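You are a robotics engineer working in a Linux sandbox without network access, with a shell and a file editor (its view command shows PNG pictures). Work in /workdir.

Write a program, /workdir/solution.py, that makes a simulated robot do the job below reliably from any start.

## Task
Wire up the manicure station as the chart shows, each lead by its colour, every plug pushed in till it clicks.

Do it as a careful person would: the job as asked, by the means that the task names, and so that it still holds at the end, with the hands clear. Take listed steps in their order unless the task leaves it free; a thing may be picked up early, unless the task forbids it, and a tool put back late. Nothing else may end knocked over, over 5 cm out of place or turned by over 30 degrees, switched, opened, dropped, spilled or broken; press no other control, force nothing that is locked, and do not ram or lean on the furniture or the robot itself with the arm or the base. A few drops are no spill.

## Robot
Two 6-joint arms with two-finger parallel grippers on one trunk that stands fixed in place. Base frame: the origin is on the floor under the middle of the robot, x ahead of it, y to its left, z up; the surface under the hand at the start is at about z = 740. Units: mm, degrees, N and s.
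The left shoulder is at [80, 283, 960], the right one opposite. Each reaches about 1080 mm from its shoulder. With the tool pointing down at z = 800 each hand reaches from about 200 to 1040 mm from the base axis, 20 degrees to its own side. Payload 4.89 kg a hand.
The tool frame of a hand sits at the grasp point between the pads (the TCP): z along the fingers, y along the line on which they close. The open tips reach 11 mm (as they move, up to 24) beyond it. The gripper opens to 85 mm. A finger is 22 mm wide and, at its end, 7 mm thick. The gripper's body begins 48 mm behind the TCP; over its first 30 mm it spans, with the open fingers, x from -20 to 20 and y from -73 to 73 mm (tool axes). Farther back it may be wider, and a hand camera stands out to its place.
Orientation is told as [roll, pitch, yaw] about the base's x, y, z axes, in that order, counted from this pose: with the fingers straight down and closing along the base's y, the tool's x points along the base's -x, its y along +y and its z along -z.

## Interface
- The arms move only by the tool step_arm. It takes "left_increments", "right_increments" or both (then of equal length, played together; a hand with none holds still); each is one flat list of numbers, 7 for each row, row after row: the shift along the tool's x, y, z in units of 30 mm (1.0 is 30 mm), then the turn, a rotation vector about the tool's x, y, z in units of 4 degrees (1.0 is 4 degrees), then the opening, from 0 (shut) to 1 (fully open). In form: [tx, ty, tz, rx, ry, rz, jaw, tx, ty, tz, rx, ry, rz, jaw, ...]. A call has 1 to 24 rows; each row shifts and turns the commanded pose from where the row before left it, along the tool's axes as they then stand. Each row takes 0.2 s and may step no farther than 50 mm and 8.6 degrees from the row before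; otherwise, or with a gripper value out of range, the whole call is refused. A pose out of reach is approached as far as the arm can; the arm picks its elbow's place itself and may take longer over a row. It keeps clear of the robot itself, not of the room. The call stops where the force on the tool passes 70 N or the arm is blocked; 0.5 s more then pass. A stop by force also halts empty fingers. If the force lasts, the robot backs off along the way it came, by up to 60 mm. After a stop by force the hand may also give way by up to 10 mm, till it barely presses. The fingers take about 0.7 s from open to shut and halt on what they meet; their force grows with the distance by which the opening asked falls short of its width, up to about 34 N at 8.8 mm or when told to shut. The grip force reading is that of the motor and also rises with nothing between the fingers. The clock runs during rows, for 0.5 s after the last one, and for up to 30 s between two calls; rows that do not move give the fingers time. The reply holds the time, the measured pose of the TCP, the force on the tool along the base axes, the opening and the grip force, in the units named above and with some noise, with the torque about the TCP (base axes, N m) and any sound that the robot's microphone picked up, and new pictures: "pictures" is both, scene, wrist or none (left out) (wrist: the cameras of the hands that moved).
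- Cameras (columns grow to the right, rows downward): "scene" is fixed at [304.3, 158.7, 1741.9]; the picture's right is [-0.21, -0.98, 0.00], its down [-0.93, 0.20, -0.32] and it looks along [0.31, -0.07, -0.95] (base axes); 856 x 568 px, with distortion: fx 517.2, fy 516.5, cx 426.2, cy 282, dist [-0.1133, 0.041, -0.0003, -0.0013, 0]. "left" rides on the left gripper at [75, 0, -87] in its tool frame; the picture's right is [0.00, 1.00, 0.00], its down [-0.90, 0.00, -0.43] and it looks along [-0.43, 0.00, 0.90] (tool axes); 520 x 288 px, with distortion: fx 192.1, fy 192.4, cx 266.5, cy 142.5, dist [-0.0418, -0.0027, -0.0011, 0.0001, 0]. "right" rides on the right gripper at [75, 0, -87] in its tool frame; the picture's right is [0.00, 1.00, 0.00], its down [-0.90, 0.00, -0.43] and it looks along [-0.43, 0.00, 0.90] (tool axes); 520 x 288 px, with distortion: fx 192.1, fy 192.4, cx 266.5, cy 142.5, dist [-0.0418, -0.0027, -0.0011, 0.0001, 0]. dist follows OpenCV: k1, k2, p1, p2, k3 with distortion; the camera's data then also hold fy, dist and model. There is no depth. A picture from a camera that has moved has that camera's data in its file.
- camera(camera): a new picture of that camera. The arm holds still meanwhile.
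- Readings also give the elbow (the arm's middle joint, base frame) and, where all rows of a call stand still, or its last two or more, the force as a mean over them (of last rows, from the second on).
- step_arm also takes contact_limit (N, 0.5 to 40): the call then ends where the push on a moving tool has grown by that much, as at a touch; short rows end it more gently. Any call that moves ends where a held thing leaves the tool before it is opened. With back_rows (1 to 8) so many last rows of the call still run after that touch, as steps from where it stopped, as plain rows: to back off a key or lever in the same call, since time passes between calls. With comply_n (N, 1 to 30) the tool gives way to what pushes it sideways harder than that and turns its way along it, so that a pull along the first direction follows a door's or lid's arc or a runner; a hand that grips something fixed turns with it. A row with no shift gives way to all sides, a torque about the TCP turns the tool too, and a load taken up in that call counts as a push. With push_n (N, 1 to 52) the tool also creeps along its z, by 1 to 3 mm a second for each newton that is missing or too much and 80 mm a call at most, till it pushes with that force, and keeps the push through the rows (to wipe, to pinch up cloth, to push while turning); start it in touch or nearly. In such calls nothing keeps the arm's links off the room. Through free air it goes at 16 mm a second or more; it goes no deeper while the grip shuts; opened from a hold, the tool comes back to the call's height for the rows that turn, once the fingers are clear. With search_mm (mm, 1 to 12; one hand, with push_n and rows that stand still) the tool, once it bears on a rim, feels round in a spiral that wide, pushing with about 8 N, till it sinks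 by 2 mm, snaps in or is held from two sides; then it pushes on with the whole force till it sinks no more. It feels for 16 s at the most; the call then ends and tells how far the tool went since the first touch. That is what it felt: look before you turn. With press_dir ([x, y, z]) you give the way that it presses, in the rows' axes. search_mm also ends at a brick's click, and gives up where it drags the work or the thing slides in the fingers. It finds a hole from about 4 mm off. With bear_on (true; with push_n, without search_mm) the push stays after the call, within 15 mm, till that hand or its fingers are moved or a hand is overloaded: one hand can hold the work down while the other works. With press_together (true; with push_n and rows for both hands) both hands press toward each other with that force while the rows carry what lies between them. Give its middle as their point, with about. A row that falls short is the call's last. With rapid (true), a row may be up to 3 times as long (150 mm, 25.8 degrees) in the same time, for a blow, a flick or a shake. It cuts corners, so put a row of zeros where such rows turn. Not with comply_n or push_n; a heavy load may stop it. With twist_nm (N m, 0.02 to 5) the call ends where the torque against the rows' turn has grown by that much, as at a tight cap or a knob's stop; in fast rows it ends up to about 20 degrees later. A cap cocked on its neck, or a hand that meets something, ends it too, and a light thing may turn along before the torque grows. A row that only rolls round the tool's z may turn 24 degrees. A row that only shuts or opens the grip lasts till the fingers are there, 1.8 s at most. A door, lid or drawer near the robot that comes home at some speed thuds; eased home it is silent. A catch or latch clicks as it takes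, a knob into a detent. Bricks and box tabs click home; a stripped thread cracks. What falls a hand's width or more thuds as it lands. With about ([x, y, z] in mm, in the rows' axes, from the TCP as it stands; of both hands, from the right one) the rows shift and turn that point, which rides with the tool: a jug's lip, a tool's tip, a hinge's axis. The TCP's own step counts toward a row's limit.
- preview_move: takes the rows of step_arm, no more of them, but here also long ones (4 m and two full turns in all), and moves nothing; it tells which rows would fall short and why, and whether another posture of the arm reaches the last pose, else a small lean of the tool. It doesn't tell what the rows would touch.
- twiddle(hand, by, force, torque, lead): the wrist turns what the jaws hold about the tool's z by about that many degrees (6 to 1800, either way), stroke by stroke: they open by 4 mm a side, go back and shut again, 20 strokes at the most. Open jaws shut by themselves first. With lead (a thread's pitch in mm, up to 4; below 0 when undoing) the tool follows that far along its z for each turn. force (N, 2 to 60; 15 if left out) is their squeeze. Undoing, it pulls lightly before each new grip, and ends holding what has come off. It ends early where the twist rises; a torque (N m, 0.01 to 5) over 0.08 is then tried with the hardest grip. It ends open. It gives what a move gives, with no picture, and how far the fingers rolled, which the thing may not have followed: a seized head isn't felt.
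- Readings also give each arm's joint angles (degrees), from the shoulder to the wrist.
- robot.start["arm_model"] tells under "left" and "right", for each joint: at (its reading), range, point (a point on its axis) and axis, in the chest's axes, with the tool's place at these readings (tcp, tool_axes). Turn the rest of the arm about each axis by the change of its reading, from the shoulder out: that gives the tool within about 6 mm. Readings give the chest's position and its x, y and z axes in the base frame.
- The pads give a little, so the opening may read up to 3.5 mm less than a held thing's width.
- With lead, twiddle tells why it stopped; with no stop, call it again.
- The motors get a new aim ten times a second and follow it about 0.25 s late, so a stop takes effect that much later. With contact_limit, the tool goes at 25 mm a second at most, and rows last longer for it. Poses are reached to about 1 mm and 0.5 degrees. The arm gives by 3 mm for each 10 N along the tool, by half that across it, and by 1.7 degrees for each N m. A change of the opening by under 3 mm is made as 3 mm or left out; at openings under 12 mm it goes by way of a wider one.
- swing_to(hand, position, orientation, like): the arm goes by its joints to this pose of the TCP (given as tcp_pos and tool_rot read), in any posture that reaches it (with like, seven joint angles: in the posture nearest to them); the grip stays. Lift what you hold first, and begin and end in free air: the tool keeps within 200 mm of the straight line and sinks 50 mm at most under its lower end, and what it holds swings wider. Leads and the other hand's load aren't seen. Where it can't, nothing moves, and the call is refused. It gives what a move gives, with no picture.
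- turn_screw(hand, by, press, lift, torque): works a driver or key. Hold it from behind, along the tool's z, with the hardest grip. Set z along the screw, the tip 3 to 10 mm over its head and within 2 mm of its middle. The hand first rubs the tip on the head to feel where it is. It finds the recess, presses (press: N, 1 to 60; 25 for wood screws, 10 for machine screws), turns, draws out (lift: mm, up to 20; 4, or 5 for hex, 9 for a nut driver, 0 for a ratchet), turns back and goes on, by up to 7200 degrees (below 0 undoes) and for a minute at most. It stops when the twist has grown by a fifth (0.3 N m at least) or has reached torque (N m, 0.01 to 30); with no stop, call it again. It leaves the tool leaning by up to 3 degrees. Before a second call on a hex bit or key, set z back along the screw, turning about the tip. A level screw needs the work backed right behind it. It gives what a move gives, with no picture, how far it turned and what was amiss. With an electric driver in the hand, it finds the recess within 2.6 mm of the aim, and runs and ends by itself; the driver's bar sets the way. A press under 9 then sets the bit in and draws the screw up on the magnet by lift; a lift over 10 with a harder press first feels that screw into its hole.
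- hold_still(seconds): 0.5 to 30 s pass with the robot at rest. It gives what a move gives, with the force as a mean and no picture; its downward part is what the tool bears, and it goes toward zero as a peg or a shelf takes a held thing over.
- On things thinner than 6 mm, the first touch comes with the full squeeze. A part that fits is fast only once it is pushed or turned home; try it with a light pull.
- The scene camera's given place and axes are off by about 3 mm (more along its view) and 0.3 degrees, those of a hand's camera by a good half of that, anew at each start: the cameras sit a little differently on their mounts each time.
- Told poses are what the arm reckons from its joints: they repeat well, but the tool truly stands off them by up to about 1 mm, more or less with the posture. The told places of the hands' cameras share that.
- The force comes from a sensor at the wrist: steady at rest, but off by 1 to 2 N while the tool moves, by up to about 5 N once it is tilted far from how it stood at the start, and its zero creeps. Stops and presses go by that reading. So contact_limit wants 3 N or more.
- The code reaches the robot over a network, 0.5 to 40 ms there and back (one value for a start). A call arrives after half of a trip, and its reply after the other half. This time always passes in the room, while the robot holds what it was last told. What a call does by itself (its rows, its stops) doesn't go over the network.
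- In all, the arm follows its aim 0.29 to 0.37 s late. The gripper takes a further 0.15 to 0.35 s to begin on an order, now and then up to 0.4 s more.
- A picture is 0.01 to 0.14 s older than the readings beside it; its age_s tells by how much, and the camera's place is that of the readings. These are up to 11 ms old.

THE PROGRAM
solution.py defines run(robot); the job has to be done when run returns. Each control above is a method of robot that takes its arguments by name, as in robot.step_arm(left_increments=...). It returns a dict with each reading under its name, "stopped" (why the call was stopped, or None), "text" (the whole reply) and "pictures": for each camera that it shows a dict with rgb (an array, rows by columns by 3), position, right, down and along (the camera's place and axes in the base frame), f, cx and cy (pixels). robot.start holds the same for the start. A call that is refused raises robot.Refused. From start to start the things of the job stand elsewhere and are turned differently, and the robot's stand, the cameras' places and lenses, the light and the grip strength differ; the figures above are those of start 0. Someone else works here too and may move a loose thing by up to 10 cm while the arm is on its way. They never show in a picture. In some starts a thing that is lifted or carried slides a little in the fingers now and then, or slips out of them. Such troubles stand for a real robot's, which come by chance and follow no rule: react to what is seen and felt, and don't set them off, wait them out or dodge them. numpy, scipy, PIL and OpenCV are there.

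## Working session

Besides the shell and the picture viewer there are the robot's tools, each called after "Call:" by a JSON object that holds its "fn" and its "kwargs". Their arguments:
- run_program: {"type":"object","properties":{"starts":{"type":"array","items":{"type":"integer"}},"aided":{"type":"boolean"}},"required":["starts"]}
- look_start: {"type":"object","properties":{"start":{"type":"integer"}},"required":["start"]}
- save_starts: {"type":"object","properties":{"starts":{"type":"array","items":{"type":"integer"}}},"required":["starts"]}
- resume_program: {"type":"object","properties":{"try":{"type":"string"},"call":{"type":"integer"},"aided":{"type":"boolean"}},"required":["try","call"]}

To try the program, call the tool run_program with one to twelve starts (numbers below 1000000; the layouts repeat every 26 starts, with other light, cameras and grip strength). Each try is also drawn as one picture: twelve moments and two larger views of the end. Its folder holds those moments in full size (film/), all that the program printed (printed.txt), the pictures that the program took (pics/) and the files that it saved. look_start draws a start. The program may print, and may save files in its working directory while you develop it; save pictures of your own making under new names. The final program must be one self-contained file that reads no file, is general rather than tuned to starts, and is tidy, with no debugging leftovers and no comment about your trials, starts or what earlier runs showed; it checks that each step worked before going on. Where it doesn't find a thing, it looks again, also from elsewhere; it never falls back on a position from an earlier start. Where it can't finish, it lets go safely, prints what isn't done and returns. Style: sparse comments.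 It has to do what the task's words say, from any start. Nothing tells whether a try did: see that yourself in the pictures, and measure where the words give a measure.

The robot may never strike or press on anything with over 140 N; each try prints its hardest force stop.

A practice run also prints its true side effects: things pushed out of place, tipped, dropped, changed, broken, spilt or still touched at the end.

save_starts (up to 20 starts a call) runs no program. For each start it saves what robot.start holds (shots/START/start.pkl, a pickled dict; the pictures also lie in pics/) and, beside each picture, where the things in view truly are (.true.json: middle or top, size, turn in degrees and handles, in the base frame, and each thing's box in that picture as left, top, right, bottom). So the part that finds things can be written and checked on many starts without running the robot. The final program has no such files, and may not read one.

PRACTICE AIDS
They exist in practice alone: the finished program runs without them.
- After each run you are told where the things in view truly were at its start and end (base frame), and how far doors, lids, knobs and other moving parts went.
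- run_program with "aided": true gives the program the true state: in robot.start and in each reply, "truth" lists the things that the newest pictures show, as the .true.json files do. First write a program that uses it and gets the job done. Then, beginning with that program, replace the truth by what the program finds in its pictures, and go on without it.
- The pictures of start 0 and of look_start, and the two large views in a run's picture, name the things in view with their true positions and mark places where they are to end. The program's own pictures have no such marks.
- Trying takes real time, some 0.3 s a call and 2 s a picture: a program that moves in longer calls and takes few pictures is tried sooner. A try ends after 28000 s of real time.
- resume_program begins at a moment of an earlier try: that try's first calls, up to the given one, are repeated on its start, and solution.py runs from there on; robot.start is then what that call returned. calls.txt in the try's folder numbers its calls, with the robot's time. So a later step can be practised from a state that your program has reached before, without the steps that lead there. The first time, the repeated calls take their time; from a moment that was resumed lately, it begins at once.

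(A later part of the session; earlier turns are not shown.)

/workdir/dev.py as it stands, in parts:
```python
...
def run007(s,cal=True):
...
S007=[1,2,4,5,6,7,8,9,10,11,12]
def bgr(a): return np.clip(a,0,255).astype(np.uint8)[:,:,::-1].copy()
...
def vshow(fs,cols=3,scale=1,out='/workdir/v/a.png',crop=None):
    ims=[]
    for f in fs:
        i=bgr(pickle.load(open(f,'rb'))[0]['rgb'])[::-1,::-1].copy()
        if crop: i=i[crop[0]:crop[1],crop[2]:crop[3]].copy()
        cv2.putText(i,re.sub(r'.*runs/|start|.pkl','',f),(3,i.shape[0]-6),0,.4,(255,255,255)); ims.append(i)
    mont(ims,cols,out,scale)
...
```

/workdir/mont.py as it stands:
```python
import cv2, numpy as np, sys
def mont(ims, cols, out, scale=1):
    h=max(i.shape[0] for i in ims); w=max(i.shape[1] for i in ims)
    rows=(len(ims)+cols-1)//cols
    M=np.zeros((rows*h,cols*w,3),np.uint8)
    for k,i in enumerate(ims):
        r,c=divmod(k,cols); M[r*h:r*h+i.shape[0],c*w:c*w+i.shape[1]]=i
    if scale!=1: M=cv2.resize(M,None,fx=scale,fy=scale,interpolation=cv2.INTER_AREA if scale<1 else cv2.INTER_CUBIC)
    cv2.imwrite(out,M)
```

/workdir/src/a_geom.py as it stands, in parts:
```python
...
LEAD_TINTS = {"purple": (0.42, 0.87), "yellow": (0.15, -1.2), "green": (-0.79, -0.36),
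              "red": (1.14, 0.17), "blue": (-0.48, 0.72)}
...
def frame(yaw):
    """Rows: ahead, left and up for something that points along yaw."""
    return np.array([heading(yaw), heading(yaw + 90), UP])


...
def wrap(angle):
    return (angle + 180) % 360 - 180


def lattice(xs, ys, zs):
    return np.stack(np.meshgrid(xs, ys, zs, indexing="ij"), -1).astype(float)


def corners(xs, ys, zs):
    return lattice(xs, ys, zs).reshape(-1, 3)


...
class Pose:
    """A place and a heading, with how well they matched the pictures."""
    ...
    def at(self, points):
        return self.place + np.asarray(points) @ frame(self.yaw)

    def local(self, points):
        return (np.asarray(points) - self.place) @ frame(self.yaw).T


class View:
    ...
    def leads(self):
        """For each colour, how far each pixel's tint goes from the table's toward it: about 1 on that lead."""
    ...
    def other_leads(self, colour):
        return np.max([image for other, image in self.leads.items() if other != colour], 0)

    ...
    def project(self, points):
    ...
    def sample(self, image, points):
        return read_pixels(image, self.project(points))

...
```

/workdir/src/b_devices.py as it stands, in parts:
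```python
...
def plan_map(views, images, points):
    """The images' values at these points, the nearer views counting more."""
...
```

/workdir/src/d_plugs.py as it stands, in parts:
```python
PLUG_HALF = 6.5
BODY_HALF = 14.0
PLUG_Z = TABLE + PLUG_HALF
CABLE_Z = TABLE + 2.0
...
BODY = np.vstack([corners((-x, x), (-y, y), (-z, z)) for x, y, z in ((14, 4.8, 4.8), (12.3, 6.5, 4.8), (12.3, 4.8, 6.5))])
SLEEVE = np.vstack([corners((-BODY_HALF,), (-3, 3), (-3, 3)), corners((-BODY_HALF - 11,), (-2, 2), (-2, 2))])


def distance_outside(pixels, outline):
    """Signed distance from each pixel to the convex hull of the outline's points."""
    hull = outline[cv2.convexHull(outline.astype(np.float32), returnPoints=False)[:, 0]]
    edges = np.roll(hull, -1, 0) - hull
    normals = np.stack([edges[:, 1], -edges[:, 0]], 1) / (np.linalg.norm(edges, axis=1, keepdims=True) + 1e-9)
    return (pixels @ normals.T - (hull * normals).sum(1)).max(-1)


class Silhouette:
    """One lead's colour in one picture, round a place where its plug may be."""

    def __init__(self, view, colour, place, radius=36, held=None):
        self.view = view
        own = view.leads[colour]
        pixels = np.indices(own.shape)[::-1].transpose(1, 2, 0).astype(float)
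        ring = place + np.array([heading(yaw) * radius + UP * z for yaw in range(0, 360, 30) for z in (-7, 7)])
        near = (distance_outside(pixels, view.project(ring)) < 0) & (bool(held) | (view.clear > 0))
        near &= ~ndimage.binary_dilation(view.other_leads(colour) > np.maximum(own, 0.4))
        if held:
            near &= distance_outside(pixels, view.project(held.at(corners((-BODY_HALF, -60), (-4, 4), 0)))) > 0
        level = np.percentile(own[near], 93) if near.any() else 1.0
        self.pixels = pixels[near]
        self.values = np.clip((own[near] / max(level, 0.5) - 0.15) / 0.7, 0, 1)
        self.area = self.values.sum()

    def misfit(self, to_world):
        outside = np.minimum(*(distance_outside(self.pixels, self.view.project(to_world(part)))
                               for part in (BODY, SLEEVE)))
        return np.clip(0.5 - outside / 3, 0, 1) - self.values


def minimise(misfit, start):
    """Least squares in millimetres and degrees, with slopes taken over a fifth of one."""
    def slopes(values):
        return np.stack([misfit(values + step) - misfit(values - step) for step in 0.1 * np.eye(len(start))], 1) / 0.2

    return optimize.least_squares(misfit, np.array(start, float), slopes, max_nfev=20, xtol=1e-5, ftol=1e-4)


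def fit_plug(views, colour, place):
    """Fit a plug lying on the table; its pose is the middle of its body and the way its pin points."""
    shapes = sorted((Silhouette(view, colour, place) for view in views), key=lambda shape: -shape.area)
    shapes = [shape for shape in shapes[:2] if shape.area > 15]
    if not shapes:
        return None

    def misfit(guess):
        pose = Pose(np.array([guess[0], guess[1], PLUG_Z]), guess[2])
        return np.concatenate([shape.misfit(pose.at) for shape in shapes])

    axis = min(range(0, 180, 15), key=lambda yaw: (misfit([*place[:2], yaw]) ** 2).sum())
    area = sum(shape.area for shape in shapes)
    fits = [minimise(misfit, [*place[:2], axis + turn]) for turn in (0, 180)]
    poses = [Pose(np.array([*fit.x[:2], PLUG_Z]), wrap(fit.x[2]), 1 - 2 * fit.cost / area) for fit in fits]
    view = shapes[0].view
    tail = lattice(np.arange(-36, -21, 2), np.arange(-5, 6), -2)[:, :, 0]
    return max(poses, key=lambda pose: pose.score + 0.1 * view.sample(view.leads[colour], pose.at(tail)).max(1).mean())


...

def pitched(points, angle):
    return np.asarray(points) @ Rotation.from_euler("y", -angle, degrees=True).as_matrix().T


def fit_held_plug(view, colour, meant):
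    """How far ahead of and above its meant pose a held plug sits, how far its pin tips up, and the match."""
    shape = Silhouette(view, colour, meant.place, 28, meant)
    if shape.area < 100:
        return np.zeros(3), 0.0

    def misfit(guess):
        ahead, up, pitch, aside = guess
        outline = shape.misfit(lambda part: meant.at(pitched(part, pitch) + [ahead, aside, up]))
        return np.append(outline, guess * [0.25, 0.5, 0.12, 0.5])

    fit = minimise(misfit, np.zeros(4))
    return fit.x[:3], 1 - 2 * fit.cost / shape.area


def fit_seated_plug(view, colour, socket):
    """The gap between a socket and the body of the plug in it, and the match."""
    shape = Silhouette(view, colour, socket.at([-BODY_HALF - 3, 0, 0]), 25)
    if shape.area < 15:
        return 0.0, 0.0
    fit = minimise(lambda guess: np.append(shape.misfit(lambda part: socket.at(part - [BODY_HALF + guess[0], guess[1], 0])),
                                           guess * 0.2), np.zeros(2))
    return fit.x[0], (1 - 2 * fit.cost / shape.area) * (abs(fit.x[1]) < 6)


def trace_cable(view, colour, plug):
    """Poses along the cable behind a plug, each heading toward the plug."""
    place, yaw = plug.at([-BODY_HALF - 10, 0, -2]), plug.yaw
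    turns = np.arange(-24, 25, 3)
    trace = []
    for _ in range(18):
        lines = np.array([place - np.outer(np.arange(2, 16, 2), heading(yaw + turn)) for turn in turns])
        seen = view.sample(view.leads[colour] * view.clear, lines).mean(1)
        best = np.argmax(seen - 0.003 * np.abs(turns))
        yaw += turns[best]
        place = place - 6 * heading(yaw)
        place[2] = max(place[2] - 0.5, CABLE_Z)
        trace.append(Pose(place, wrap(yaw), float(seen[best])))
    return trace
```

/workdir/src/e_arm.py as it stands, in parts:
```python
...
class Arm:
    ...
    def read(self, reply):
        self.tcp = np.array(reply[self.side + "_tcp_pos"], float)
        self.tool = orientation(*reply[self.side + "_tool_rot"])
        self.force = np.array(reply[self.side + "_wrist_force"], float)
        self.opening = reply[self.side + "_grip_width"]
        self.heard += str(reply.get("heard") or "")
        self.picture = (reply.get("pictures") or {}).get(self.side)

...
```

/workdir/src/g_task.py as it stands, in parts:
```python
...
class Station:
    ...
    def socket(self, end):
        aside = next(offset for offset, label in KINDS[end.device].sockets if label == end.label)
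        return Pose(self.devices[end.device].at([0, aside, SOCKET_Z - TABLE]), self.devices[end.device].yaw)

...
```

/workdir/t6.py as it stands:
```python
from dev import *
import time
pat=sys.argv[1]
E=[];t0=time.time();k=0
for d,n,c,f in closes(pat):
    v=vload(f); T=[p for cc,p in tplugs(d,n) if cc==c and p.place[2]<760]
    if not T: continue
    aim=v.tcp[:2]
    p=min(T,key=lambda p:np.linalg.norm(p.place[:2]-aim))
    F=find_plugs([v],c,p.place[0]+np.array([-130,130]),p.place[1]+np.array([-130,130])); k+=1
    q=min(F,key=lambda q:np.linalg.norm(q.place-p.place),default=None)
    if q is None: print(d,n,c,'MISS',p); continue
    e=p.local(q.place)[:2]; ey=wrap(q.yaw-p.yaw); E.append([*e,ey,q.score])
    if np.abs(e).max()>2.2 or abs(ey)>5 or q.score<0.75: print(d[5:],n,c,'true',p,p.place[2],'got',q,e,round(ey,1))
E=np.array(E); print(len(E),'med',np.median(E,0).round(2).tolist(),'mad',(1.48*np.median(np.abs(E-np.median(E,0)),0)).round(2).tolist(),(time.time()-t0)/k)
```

```bash
cd /workdir && python - <<'E'
s=open('src/d_plugs.py').read()
a=s.index('class Silhouette:'); b=s.index('def minimise')
s=s[:a]+'''class Silhouette:
    """One lead's colour in one picture, within a margin round the pose that its plug is thought to have."""

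    def __init__(self, view, colour, pose, margin, held=False):
        self.view = view
        own = view.leads[colour]
        pixels = np.indices(own.shape)[::-1].transpose(1, 2, 0).astype(float)
        outline = view.project(pose.at(np.vstack([BODY, SLEEVE])))
        scale = view.focal[0] / max((pose.place - view.position) @ view.axes[2], 1.0)
        near = (distance_outside(pixels, outline) < margin * scale + 1) & (held | (view.clear > 0))
        near &= ~ndimage.binary_dilation(view.other_leads(colour) > np.maximum(own, 0.4))
        near &= distance_outside(pixels, view.project(pose.at(corners((-BODY_HALF - 10, -60), (-7, 7), (-7, 3))))) > 0
        level = np.percentile(own[near], 93) if near.any() else 1.0
        self.pixels = pixels[near]
        self.values = np.clip((own[near] / max(level, 0.5) - 0.15) / 0.7, 0, 1)
        self.area = self.values.sum()

    def misfit(self, to_world):
        outside = np.minimum(*(distance_outside(self.pixels, self.view.project(to_world(part)))
                               for part in (BODY, SLEEVE)))
        return np.clip(0.5 - outside / 3, 0, 1) - self.values


'''+s[b:]
a=s.index('def fit_plug('); b=s.index('def pitched')
s=s[:a]+'''def plug_candidates(view, colour, place):
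    """Poses near a place at which a plug's body, its tail and the bare table round them suit the picture."""
    reach, size = 16, 38
    plane = place + lattice(*[np.arange(-reach - size, reach + size + 1)] * 2, 0)[:, :, 0]
    known = view.sample(view.clear * (view.other_leads(colour) < np.maximum(view.leads[colour], 0.4)), plane)
    own = view.sample(view.leads[colour], plane) * known
    own = np.clip(own / max(np.percentile(own, 99), 0.5), 0, 1) - 0.4 * known
    cells = lattice(*[np.arange(-size, size + 1)] * 2, 0)[:, :, 0, :2]
    slant = np.vstack([np.eye(2), (place - view.position)[:2] / (view.position[2] - place[2])])
    scores = []
    for yaw in range(0, 360, 10):
        body, tail = (distance_outside(cells, part @ frame(yaw) @ slant) for part in (BODY, TAIL))
        parts = (body < 0, (tail < 0) & (body > 2), (body > 1) & (body < 5) & (tail > 3))
        pattern = sum(weight * part / max(part.sum(), 1) for weight, part in zip((1, 0.4, -0.7), parts))
        scores.append(cv2.matchTemplate(own.astype(np.float32), pattern.astype(np.float32), cv2.TM_CCORR))
    scores = np.array(scores)
    best = ndimage.maximum_filter(scores, (9, 15, 15), mode=("wrap", "nearest", "nearest"))
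    peaks = sorted(np.argwhere((scores == best) & (scores > 0.3)), key=lambda peak: -scores[tuple(peak)])
    return [Pose(place + [i - reach, j - reach, 0], wrap(10.0 * k), float(scores[k, i, j])) for k, i, j in peaks[:3]]


def fit_plug(view, colour, guess):
    """Fit a plug lying on the table; its pose is the middle of its body and the way its pin points."""
    shape = Silhouette(view, colour, guess, 4)
    if shape.area < 10:
        return Pose(guess.place, guess.yaw)
    fit = minimise(lambda values: shape.misfit(Pose(np.array([*values[:2], PLUG_Z]), values[2]).at),
                   [*guess.place[:2], guess.yaw])
    match = 1 - 2 * fit.cost / shape.area
    return Pose(np.array([*fit.x[:2], PLUG_Z]), wrap(fit.x[2]), (match + guess.score) / 2)


def best_view(views, place):
    box = place + corners((-25, 0, 25), (-25, 0, 25), 0)
    return max(views, key=lambda view: view.sample(view.clear, box).mean() - np.linalg.norm(place - view.position) / 1000)


def find_plugs(views, colour, xs, ys):
    """The plugs of a colour that lie on the table between these bounds, best first."""
    plane = lattice(np.arange(*xs, 2.0), np.arange(*ys, 2.0), PLUG_Z)[:, :, 0]
    mass = cv2.GaussianBlur(plan_map(views, [view.leads[colour] for view in views], plane), (0, 0), 2.5)
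    peaks = np.argwhere((mass == ndimage.maximum_filter(mass, 9)) & (mass > 0.33))
    candidates = []
    for peak in sorted(peaks, key=lambda peak: -mass[tuple(peak)])[:6]:
        view = best_view(views, plane[tuple(peak)])
        candidates += [(pose, view) for pose in plug_candidates(view, colour, plane[tuple(peak)])]
    found = []
    for guess, view in sorted(candidates, key=lambda candidate: -candidate[0].score):
        if not any(overlap(guess, other) for other in found):
            found.append(fit_plug(view, colour, guess))
    return sorted((plug for plug in found if plug.score > 0.5), key=lambda plug: -plug.score)


def overlap(plug, other):
    ahead, aside, _ = other.local(plug.at(corners(np.arange(-12, 13, 3), (-4, 0, 4), 0))).T
    return ((ahead < BODY_HALF) & (ahead > -BODY_HALF - 8) & (np.abs(aside) < PLUG_HALF + 1)).mean() > 0.2


'''+s[b:]
s=s.replace('''def distance_outside''','''def distance_outside''',1)
s=s.replace('''corners((-BODY_HALF - 11,), (-2, 2), (-2, 2))])
''','''corners((-BODY_HALF - 11,), (-2, 2), (-2, 2))])
TAIL = np.vstack([SLEEVE, corners((-BODY_HALF - 19,), (-2, 2), (-3, 1))])
''')
s=s.replace("Silhouette(view, colour, meant.place, 28, meant)","Silhouette(view, colour, meant, 10, held=True)")
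s=s.replace("Silhouette(view, colour, socket.at([-BODY_HALF - 3, 0, 0]), 25)","Silhouette(view, colour, Pose(socket.at([-BODY_HALF - 3, 0, 0]), socket.yaw), 8)")
open('src/d_plugs.py','w').write(s)
E
sed -i 's/np.abs(e).max()>2.2 or abs(ey)>5 or q.score<0.75/abs(e[0]+1.5)>2.5 or abs(e[1])>1.8 or abs(ey)>4 or q.score<0.8/' t6.py; python t6.py 'runs/010*'
```

```text
010_start0 225 yellow true <584.0,282.0 14.0 s90.00> 746.0 got <583.2,282.0 16.1 s0.77> [-0.8  0.2] 2.1
010_start0 310 green true <592.0,-62.0 0.0 s90.00> 746.0 got <593.1,-61.7 5.4 s0.73> [1.1 0.3] 5.4
010_start0 311 green true <600.0,-42.0 -26.0 s85.00> 748.0 got <599.3,-42.1 -28.7 s0.76> [-0.6 -0.4] -2.7
010_start0 312 green true <592.0,-62.0 0.0 s90.00> 746.0 got <592.7,-61.5 3.6 s0.73> [0.7 0.5] 3.6
010_start0 316 green true <592.0,-62.0 0.0 s90.00> 746.0 got <592.9,-61.8 4.6 s0.72> [0.9 0.2] 4.6
010_start0 317 green true <600.0,-42.0 -26.0 s85.00> 748.0 got <599.2,-42.2 -29.0 s0.77> [-0.6 -0.5] -3.0
010_start0 318 green true <592.0,-62.0 0.0 s90.00> 746.0 got <592.6,-61.8 3.8 s0.73> [0.6 0.2] 3.8
010_start0 322 green true <592.0,-62.0 0.0 s90.00> 746.0 got <592.8,-61.7 5.4 s0.72> [0.8 0.3] 5.4
010_start0 323 green true <600.0,-42.0 -26.0 s85.00> 748.0 got <599.2,-42.3 -28.4 s0.76> [-0.6 -0.6] -2.4
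010_start0 324 green true <592.0,-62.0 0.0 s90.00> 746.0 got <592.8,-61.5 4.7 s0.72> [0.8 0.5] 4.7
010_start0 328 green true <592.0,-62.0 0.0 s90.00> 746.0 got <593.2,-61.3 5.0 s0.72> [1.2 0.7] 5.0
010_start0 329 green true <600.0,-42.0 -26.0 s85.00> 748.0 got <599.5,-41.9 -27.0 s0.79> [-0.5 -0.1] -1.0
010_start0 330 green true <592.0,-62.0 0.0 s90.00> 746.0 got <592.5,-61.6 4.7 s0.72> [0.5 0.4] 4.7
010_start0 334 green true <592.0,-62.0 0.0 s90.00> 746.0 got <592.4,-61.4 4.5 s0.73> [0.4 0.6] 4.5
010_start0 335 green true <600.0,-42.0 -26.0 s85.00> 748.0 got <599.3,-42.3 -27.9 s0.76> [-0.5 -0.6] -1.9
010_start0 336 green true <592.0,-62.0 0.0 s90.00> 746.0 got <592.4,-61.4 5.0 s0.73> [0.4 0.6] 5.0
010_start14 254 green true <726.0,-95.0 -30.0 s90.00> 746.0 got <724.3,-94.0 150.2 s0.63> [-2.  0.] -179.8
010_start3 255 yellow true <747.0,297.0 8.0 s90.00> 746.0 got <745.6,297.9 9.0 s0.76> [-1.3  1.1] 1.0
010_start5 174 green true <745.0,-55.0 -20.0 s90.00> 746.0 got <741.7,-53.6 -24.1 s0.68> [-3.6  0.2] -4.1
010_start5 422 yellow true <788.0,263.0 36.0 s90.00> 746.0 got <785.9,260.0 40.4 s0.83> [-3.5 -1.2] 4.4
010_start5 439 yellow true <787.0,262.0 21.0 s90.00> 746.0 got <785.1,260.9 25.1 s0.87> [-2.2 -0.4] 4.1
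010_start5 493 yellow true <793.0,259.0 32.0 s90.00> 746.0 got <790.8,257.0 36.2 s0.87> [-2.9 -0.5] 4.2
96 med [-1.35, 0.13, 0.25, 0.88] mad [1.08, 0.66, 0.78, 0.05] 0.25071437408526737
```

```bash
cd /workdir && python -c "
from dev import *
g=lambda d,n: glob.glob(f'runs/{d}/v{n:03d}_*')[0]
vshow([g('010_start14',254),g('010_start5',174),g('010_start3',255),g('010_start0',225)],2,3.2,crop=(90,260,130,400))
"
```

```text
(no output)
```

View /workdir/v/a.png

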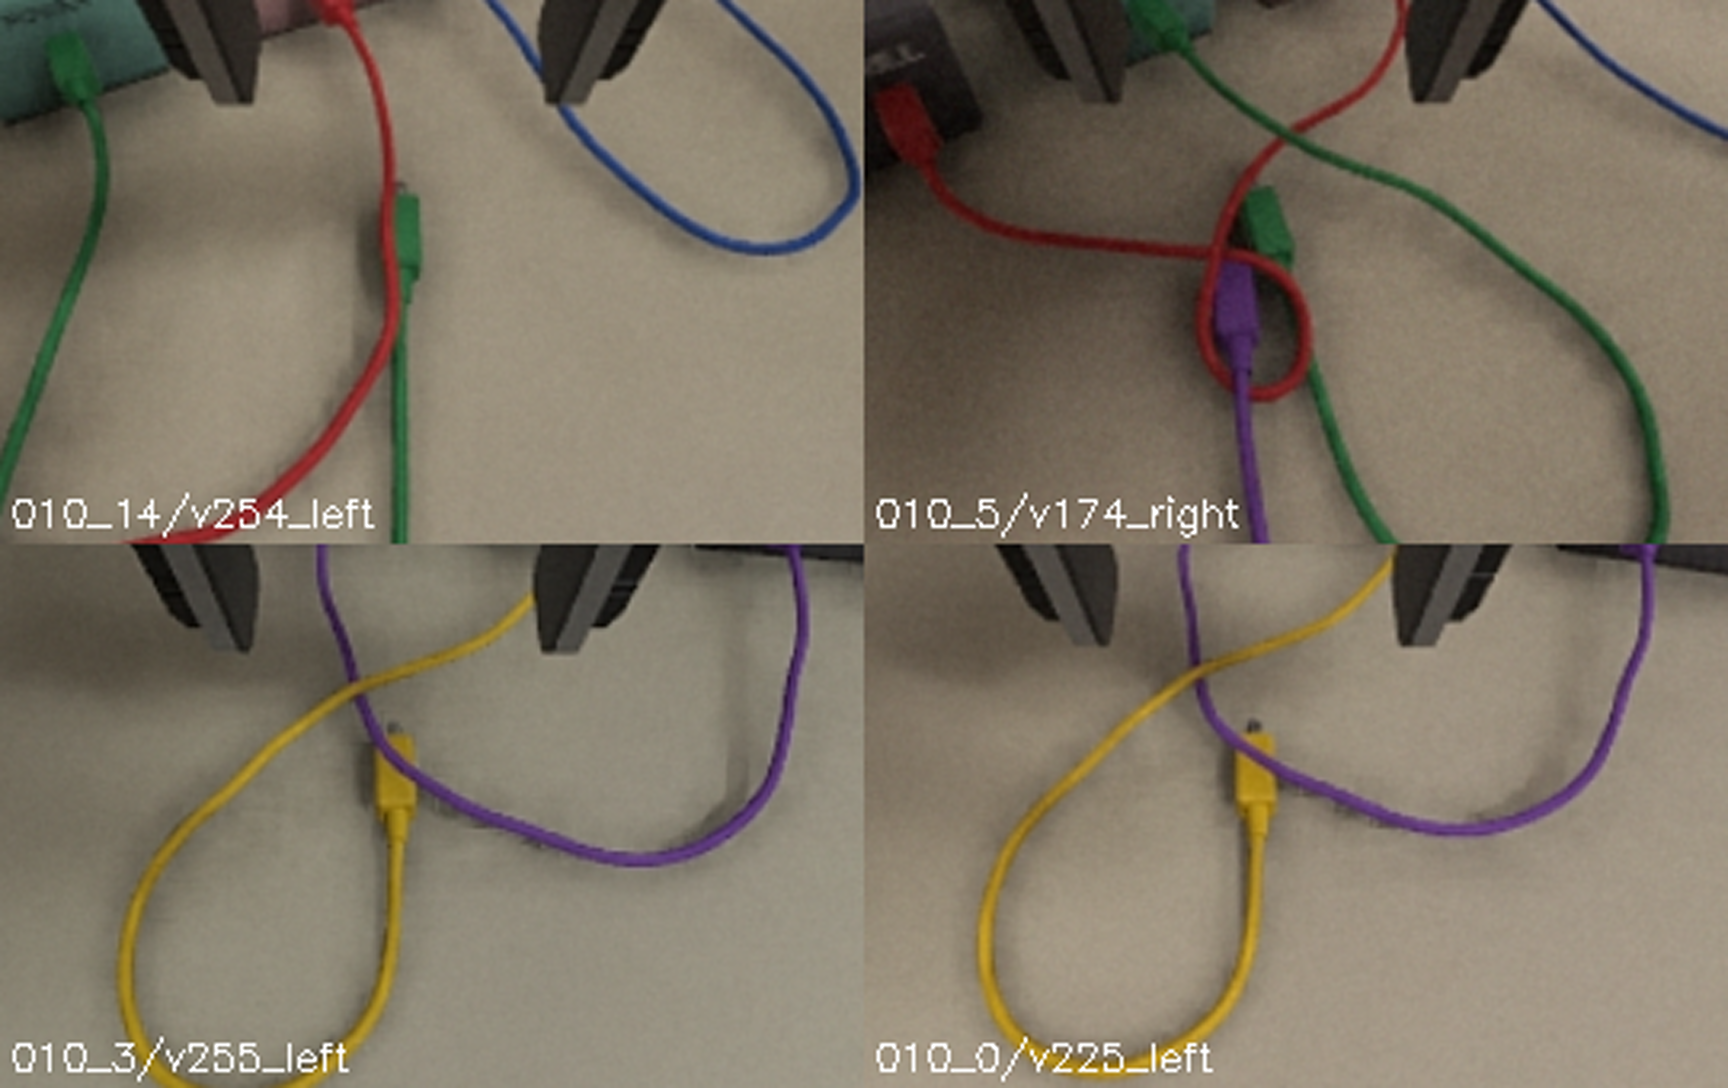

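```bash
cd /workdir && python - <<'E'
s=open('src/d_plugs.py').read()
s=s.replace('''    return [Pose(place + [i - reach, j - reach, 0], wrap(10.0 * k), float(scores[k, i, j])) for k, i, j in peaks[:3]]
''','''    poses = [Pose(place + [i - reach, j - reach, 0], wrap(10.0 * k), float(scores[k, i, j])) for k, i, j in peaks[:4]]
    for pose in poses:
        pose.score += 0.3 * (np.mean([step.score for step in trace_cable(view, colour, pose, 10)]) - 0.7)
    return poses
''')
s=s.replace('''def trace_cable(view, colour, plug):''','''def trace_cable(view, colour, plug, length=18):''')
s=s.replace('''    trace = []
    for _ in range(18):''','''    own = view.leads[colour] * view.clear
    trace = []
    for _ in range(length):''')
s=s.replace("view.sample(view.leads[colour] * view.clear, lines)","view.sample(own, lines)")
s+='''

def lies_on(views, upper, lower, plane):
    """How plainly one lead runs across the other on top: it shows where the other breaks off."""
    maps = [plan_map(views, [view.leads[colour] for view in views], plane) for colour in (upper, lower)]
'''
s=s[:s.index('\n\ndef lies_on')]
open('src/d_plugs.py','w').write(s)
E
python t6.py 'runs/010*' | grep -v "start0 3"
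cat > t7.py <<'E'
from dev import *
def crossings(view, xs, ys):
    plane = lattice(np.arange(*xs, 1.0), np.arange(*ys, 1.0), CABLE_Z+2)[:, :, 0]
    maps = {c: view.sample(view.leads[c]*view.clear, plane) for c in LEAD_TINTS}
    out={}
    for lower, image in maps.items():
        bridged = np.zeros_like(image)
        for angle in np.radians(np.arange(0,180,12)):
            sides=[]
            for sign in (-1,1):
                k=np.zeros((41,41),np.float32)
                for r in range(6,20): k[20+round(sign*r*np.cos(angle)),20+round(sign*r*np.sin(angle))]=1
                sides.append(cv2.filter2D(image,-1,k/k.sum()))
            bridged=np.maximum(bridged,np.minimum(*sides))
        for upper in maps:
            if upper!=lower:
                out[upper,lower]=float((np.clip(bridged-0.35,0,1)*np.clip(maps[upper]-image-0.3,0,1)).sum())
    return out
ims=[]
for s in S007:
    V=run007(s); vs=V['left'][:3]+V['right'][:3]
    tot=Counter()
    for v in vs:
        y=v.position[1]
        for k,x in crossings(v,(440,850),(y-170,y+170)).items(): tot[k]+=x
    print(s,{f'{a}>{b}':(round(x,1),round(tot[b,a],1)) for (a,b),x in tot.items() if x>0.3 and x>=tot[b,a]})
    P=lattice(np.arange(860,440,-1.0),np.arange(480,-400,-1.0),744)[:,:,0]
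    im=bgr(np.stack([plan_map(vs,[v.rgb[...,i].copy() for v in vs],P) for i in range(3)],-1)); cv2.putText(im,str(s),(5,20),0,.7,(0,0,255),2); ims.append(im)
mont(ims[:8],2,'v/a.png',1.1)
E
time python t7.py
```

```text
010_start0 225 yellow true <584.0,282.0 14.0 s90.00> 746.0 got <583.2,282.0 16.1 s0.80> [-0.8  0.2] 2.1
010_start14 254 green true <726.0,-95.0 -30.0 s90.00> 746.0 got <724.9,-94.1 -28.6 s0.66> [-1.4  0.2] 1.4
010_start3 255 yellow true <747.0,297.0 8.0 s90.00> 746.0 got <745.6,297.9 9.0 s0.79> [-1.3  1.1] 1.0
010_start5 174 green true <745.0,-55.0 -20.0 s90.00> 746.0 got <741.7,-53.6 -24.1 s0.64> [-3.6  0.2] -4.1
010_start5 422 yellow true <788.0,263.0 36.0 s90.00> 746.0 got <785.9,260.0 40.4 s0.84> [-3.5 -1.2] 4.4
010_start5 439 yellow true <787.0,262.0 21.0 s90.00> 746.0 got <785.1,260.9 25.1 s0.88> [-2.2 -0.4] 4.1
010_start5 493 yellow true <793.0,259.0 32.0 s90.00> 746.0 got <790.8,257.0 36.2 s0.88> [-2.9 -0.5] 4.2
96 med [-1.35, 0.15, 0.28, 0.92] mad [1.08, 0.64, 0.82, 0.06] 0.24508236100276312
1 {'red>purple': (6.4, 0.2)}
2 {}
4 {'purple>red': (1.5, 0.2)}
5 {}
6 {'yellow>purple': (0.4, 0.0)}
7 {}
8 {}
9 {}
10 {}
11 {'red>purple': (2.4, 0.0)}
12 {'yellow>purple': (0.6, 0.0), 'purple>red': (4.1, 0.2)}
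real	1m5.911s
user	1m6.025s
sys	0m0.598s
```

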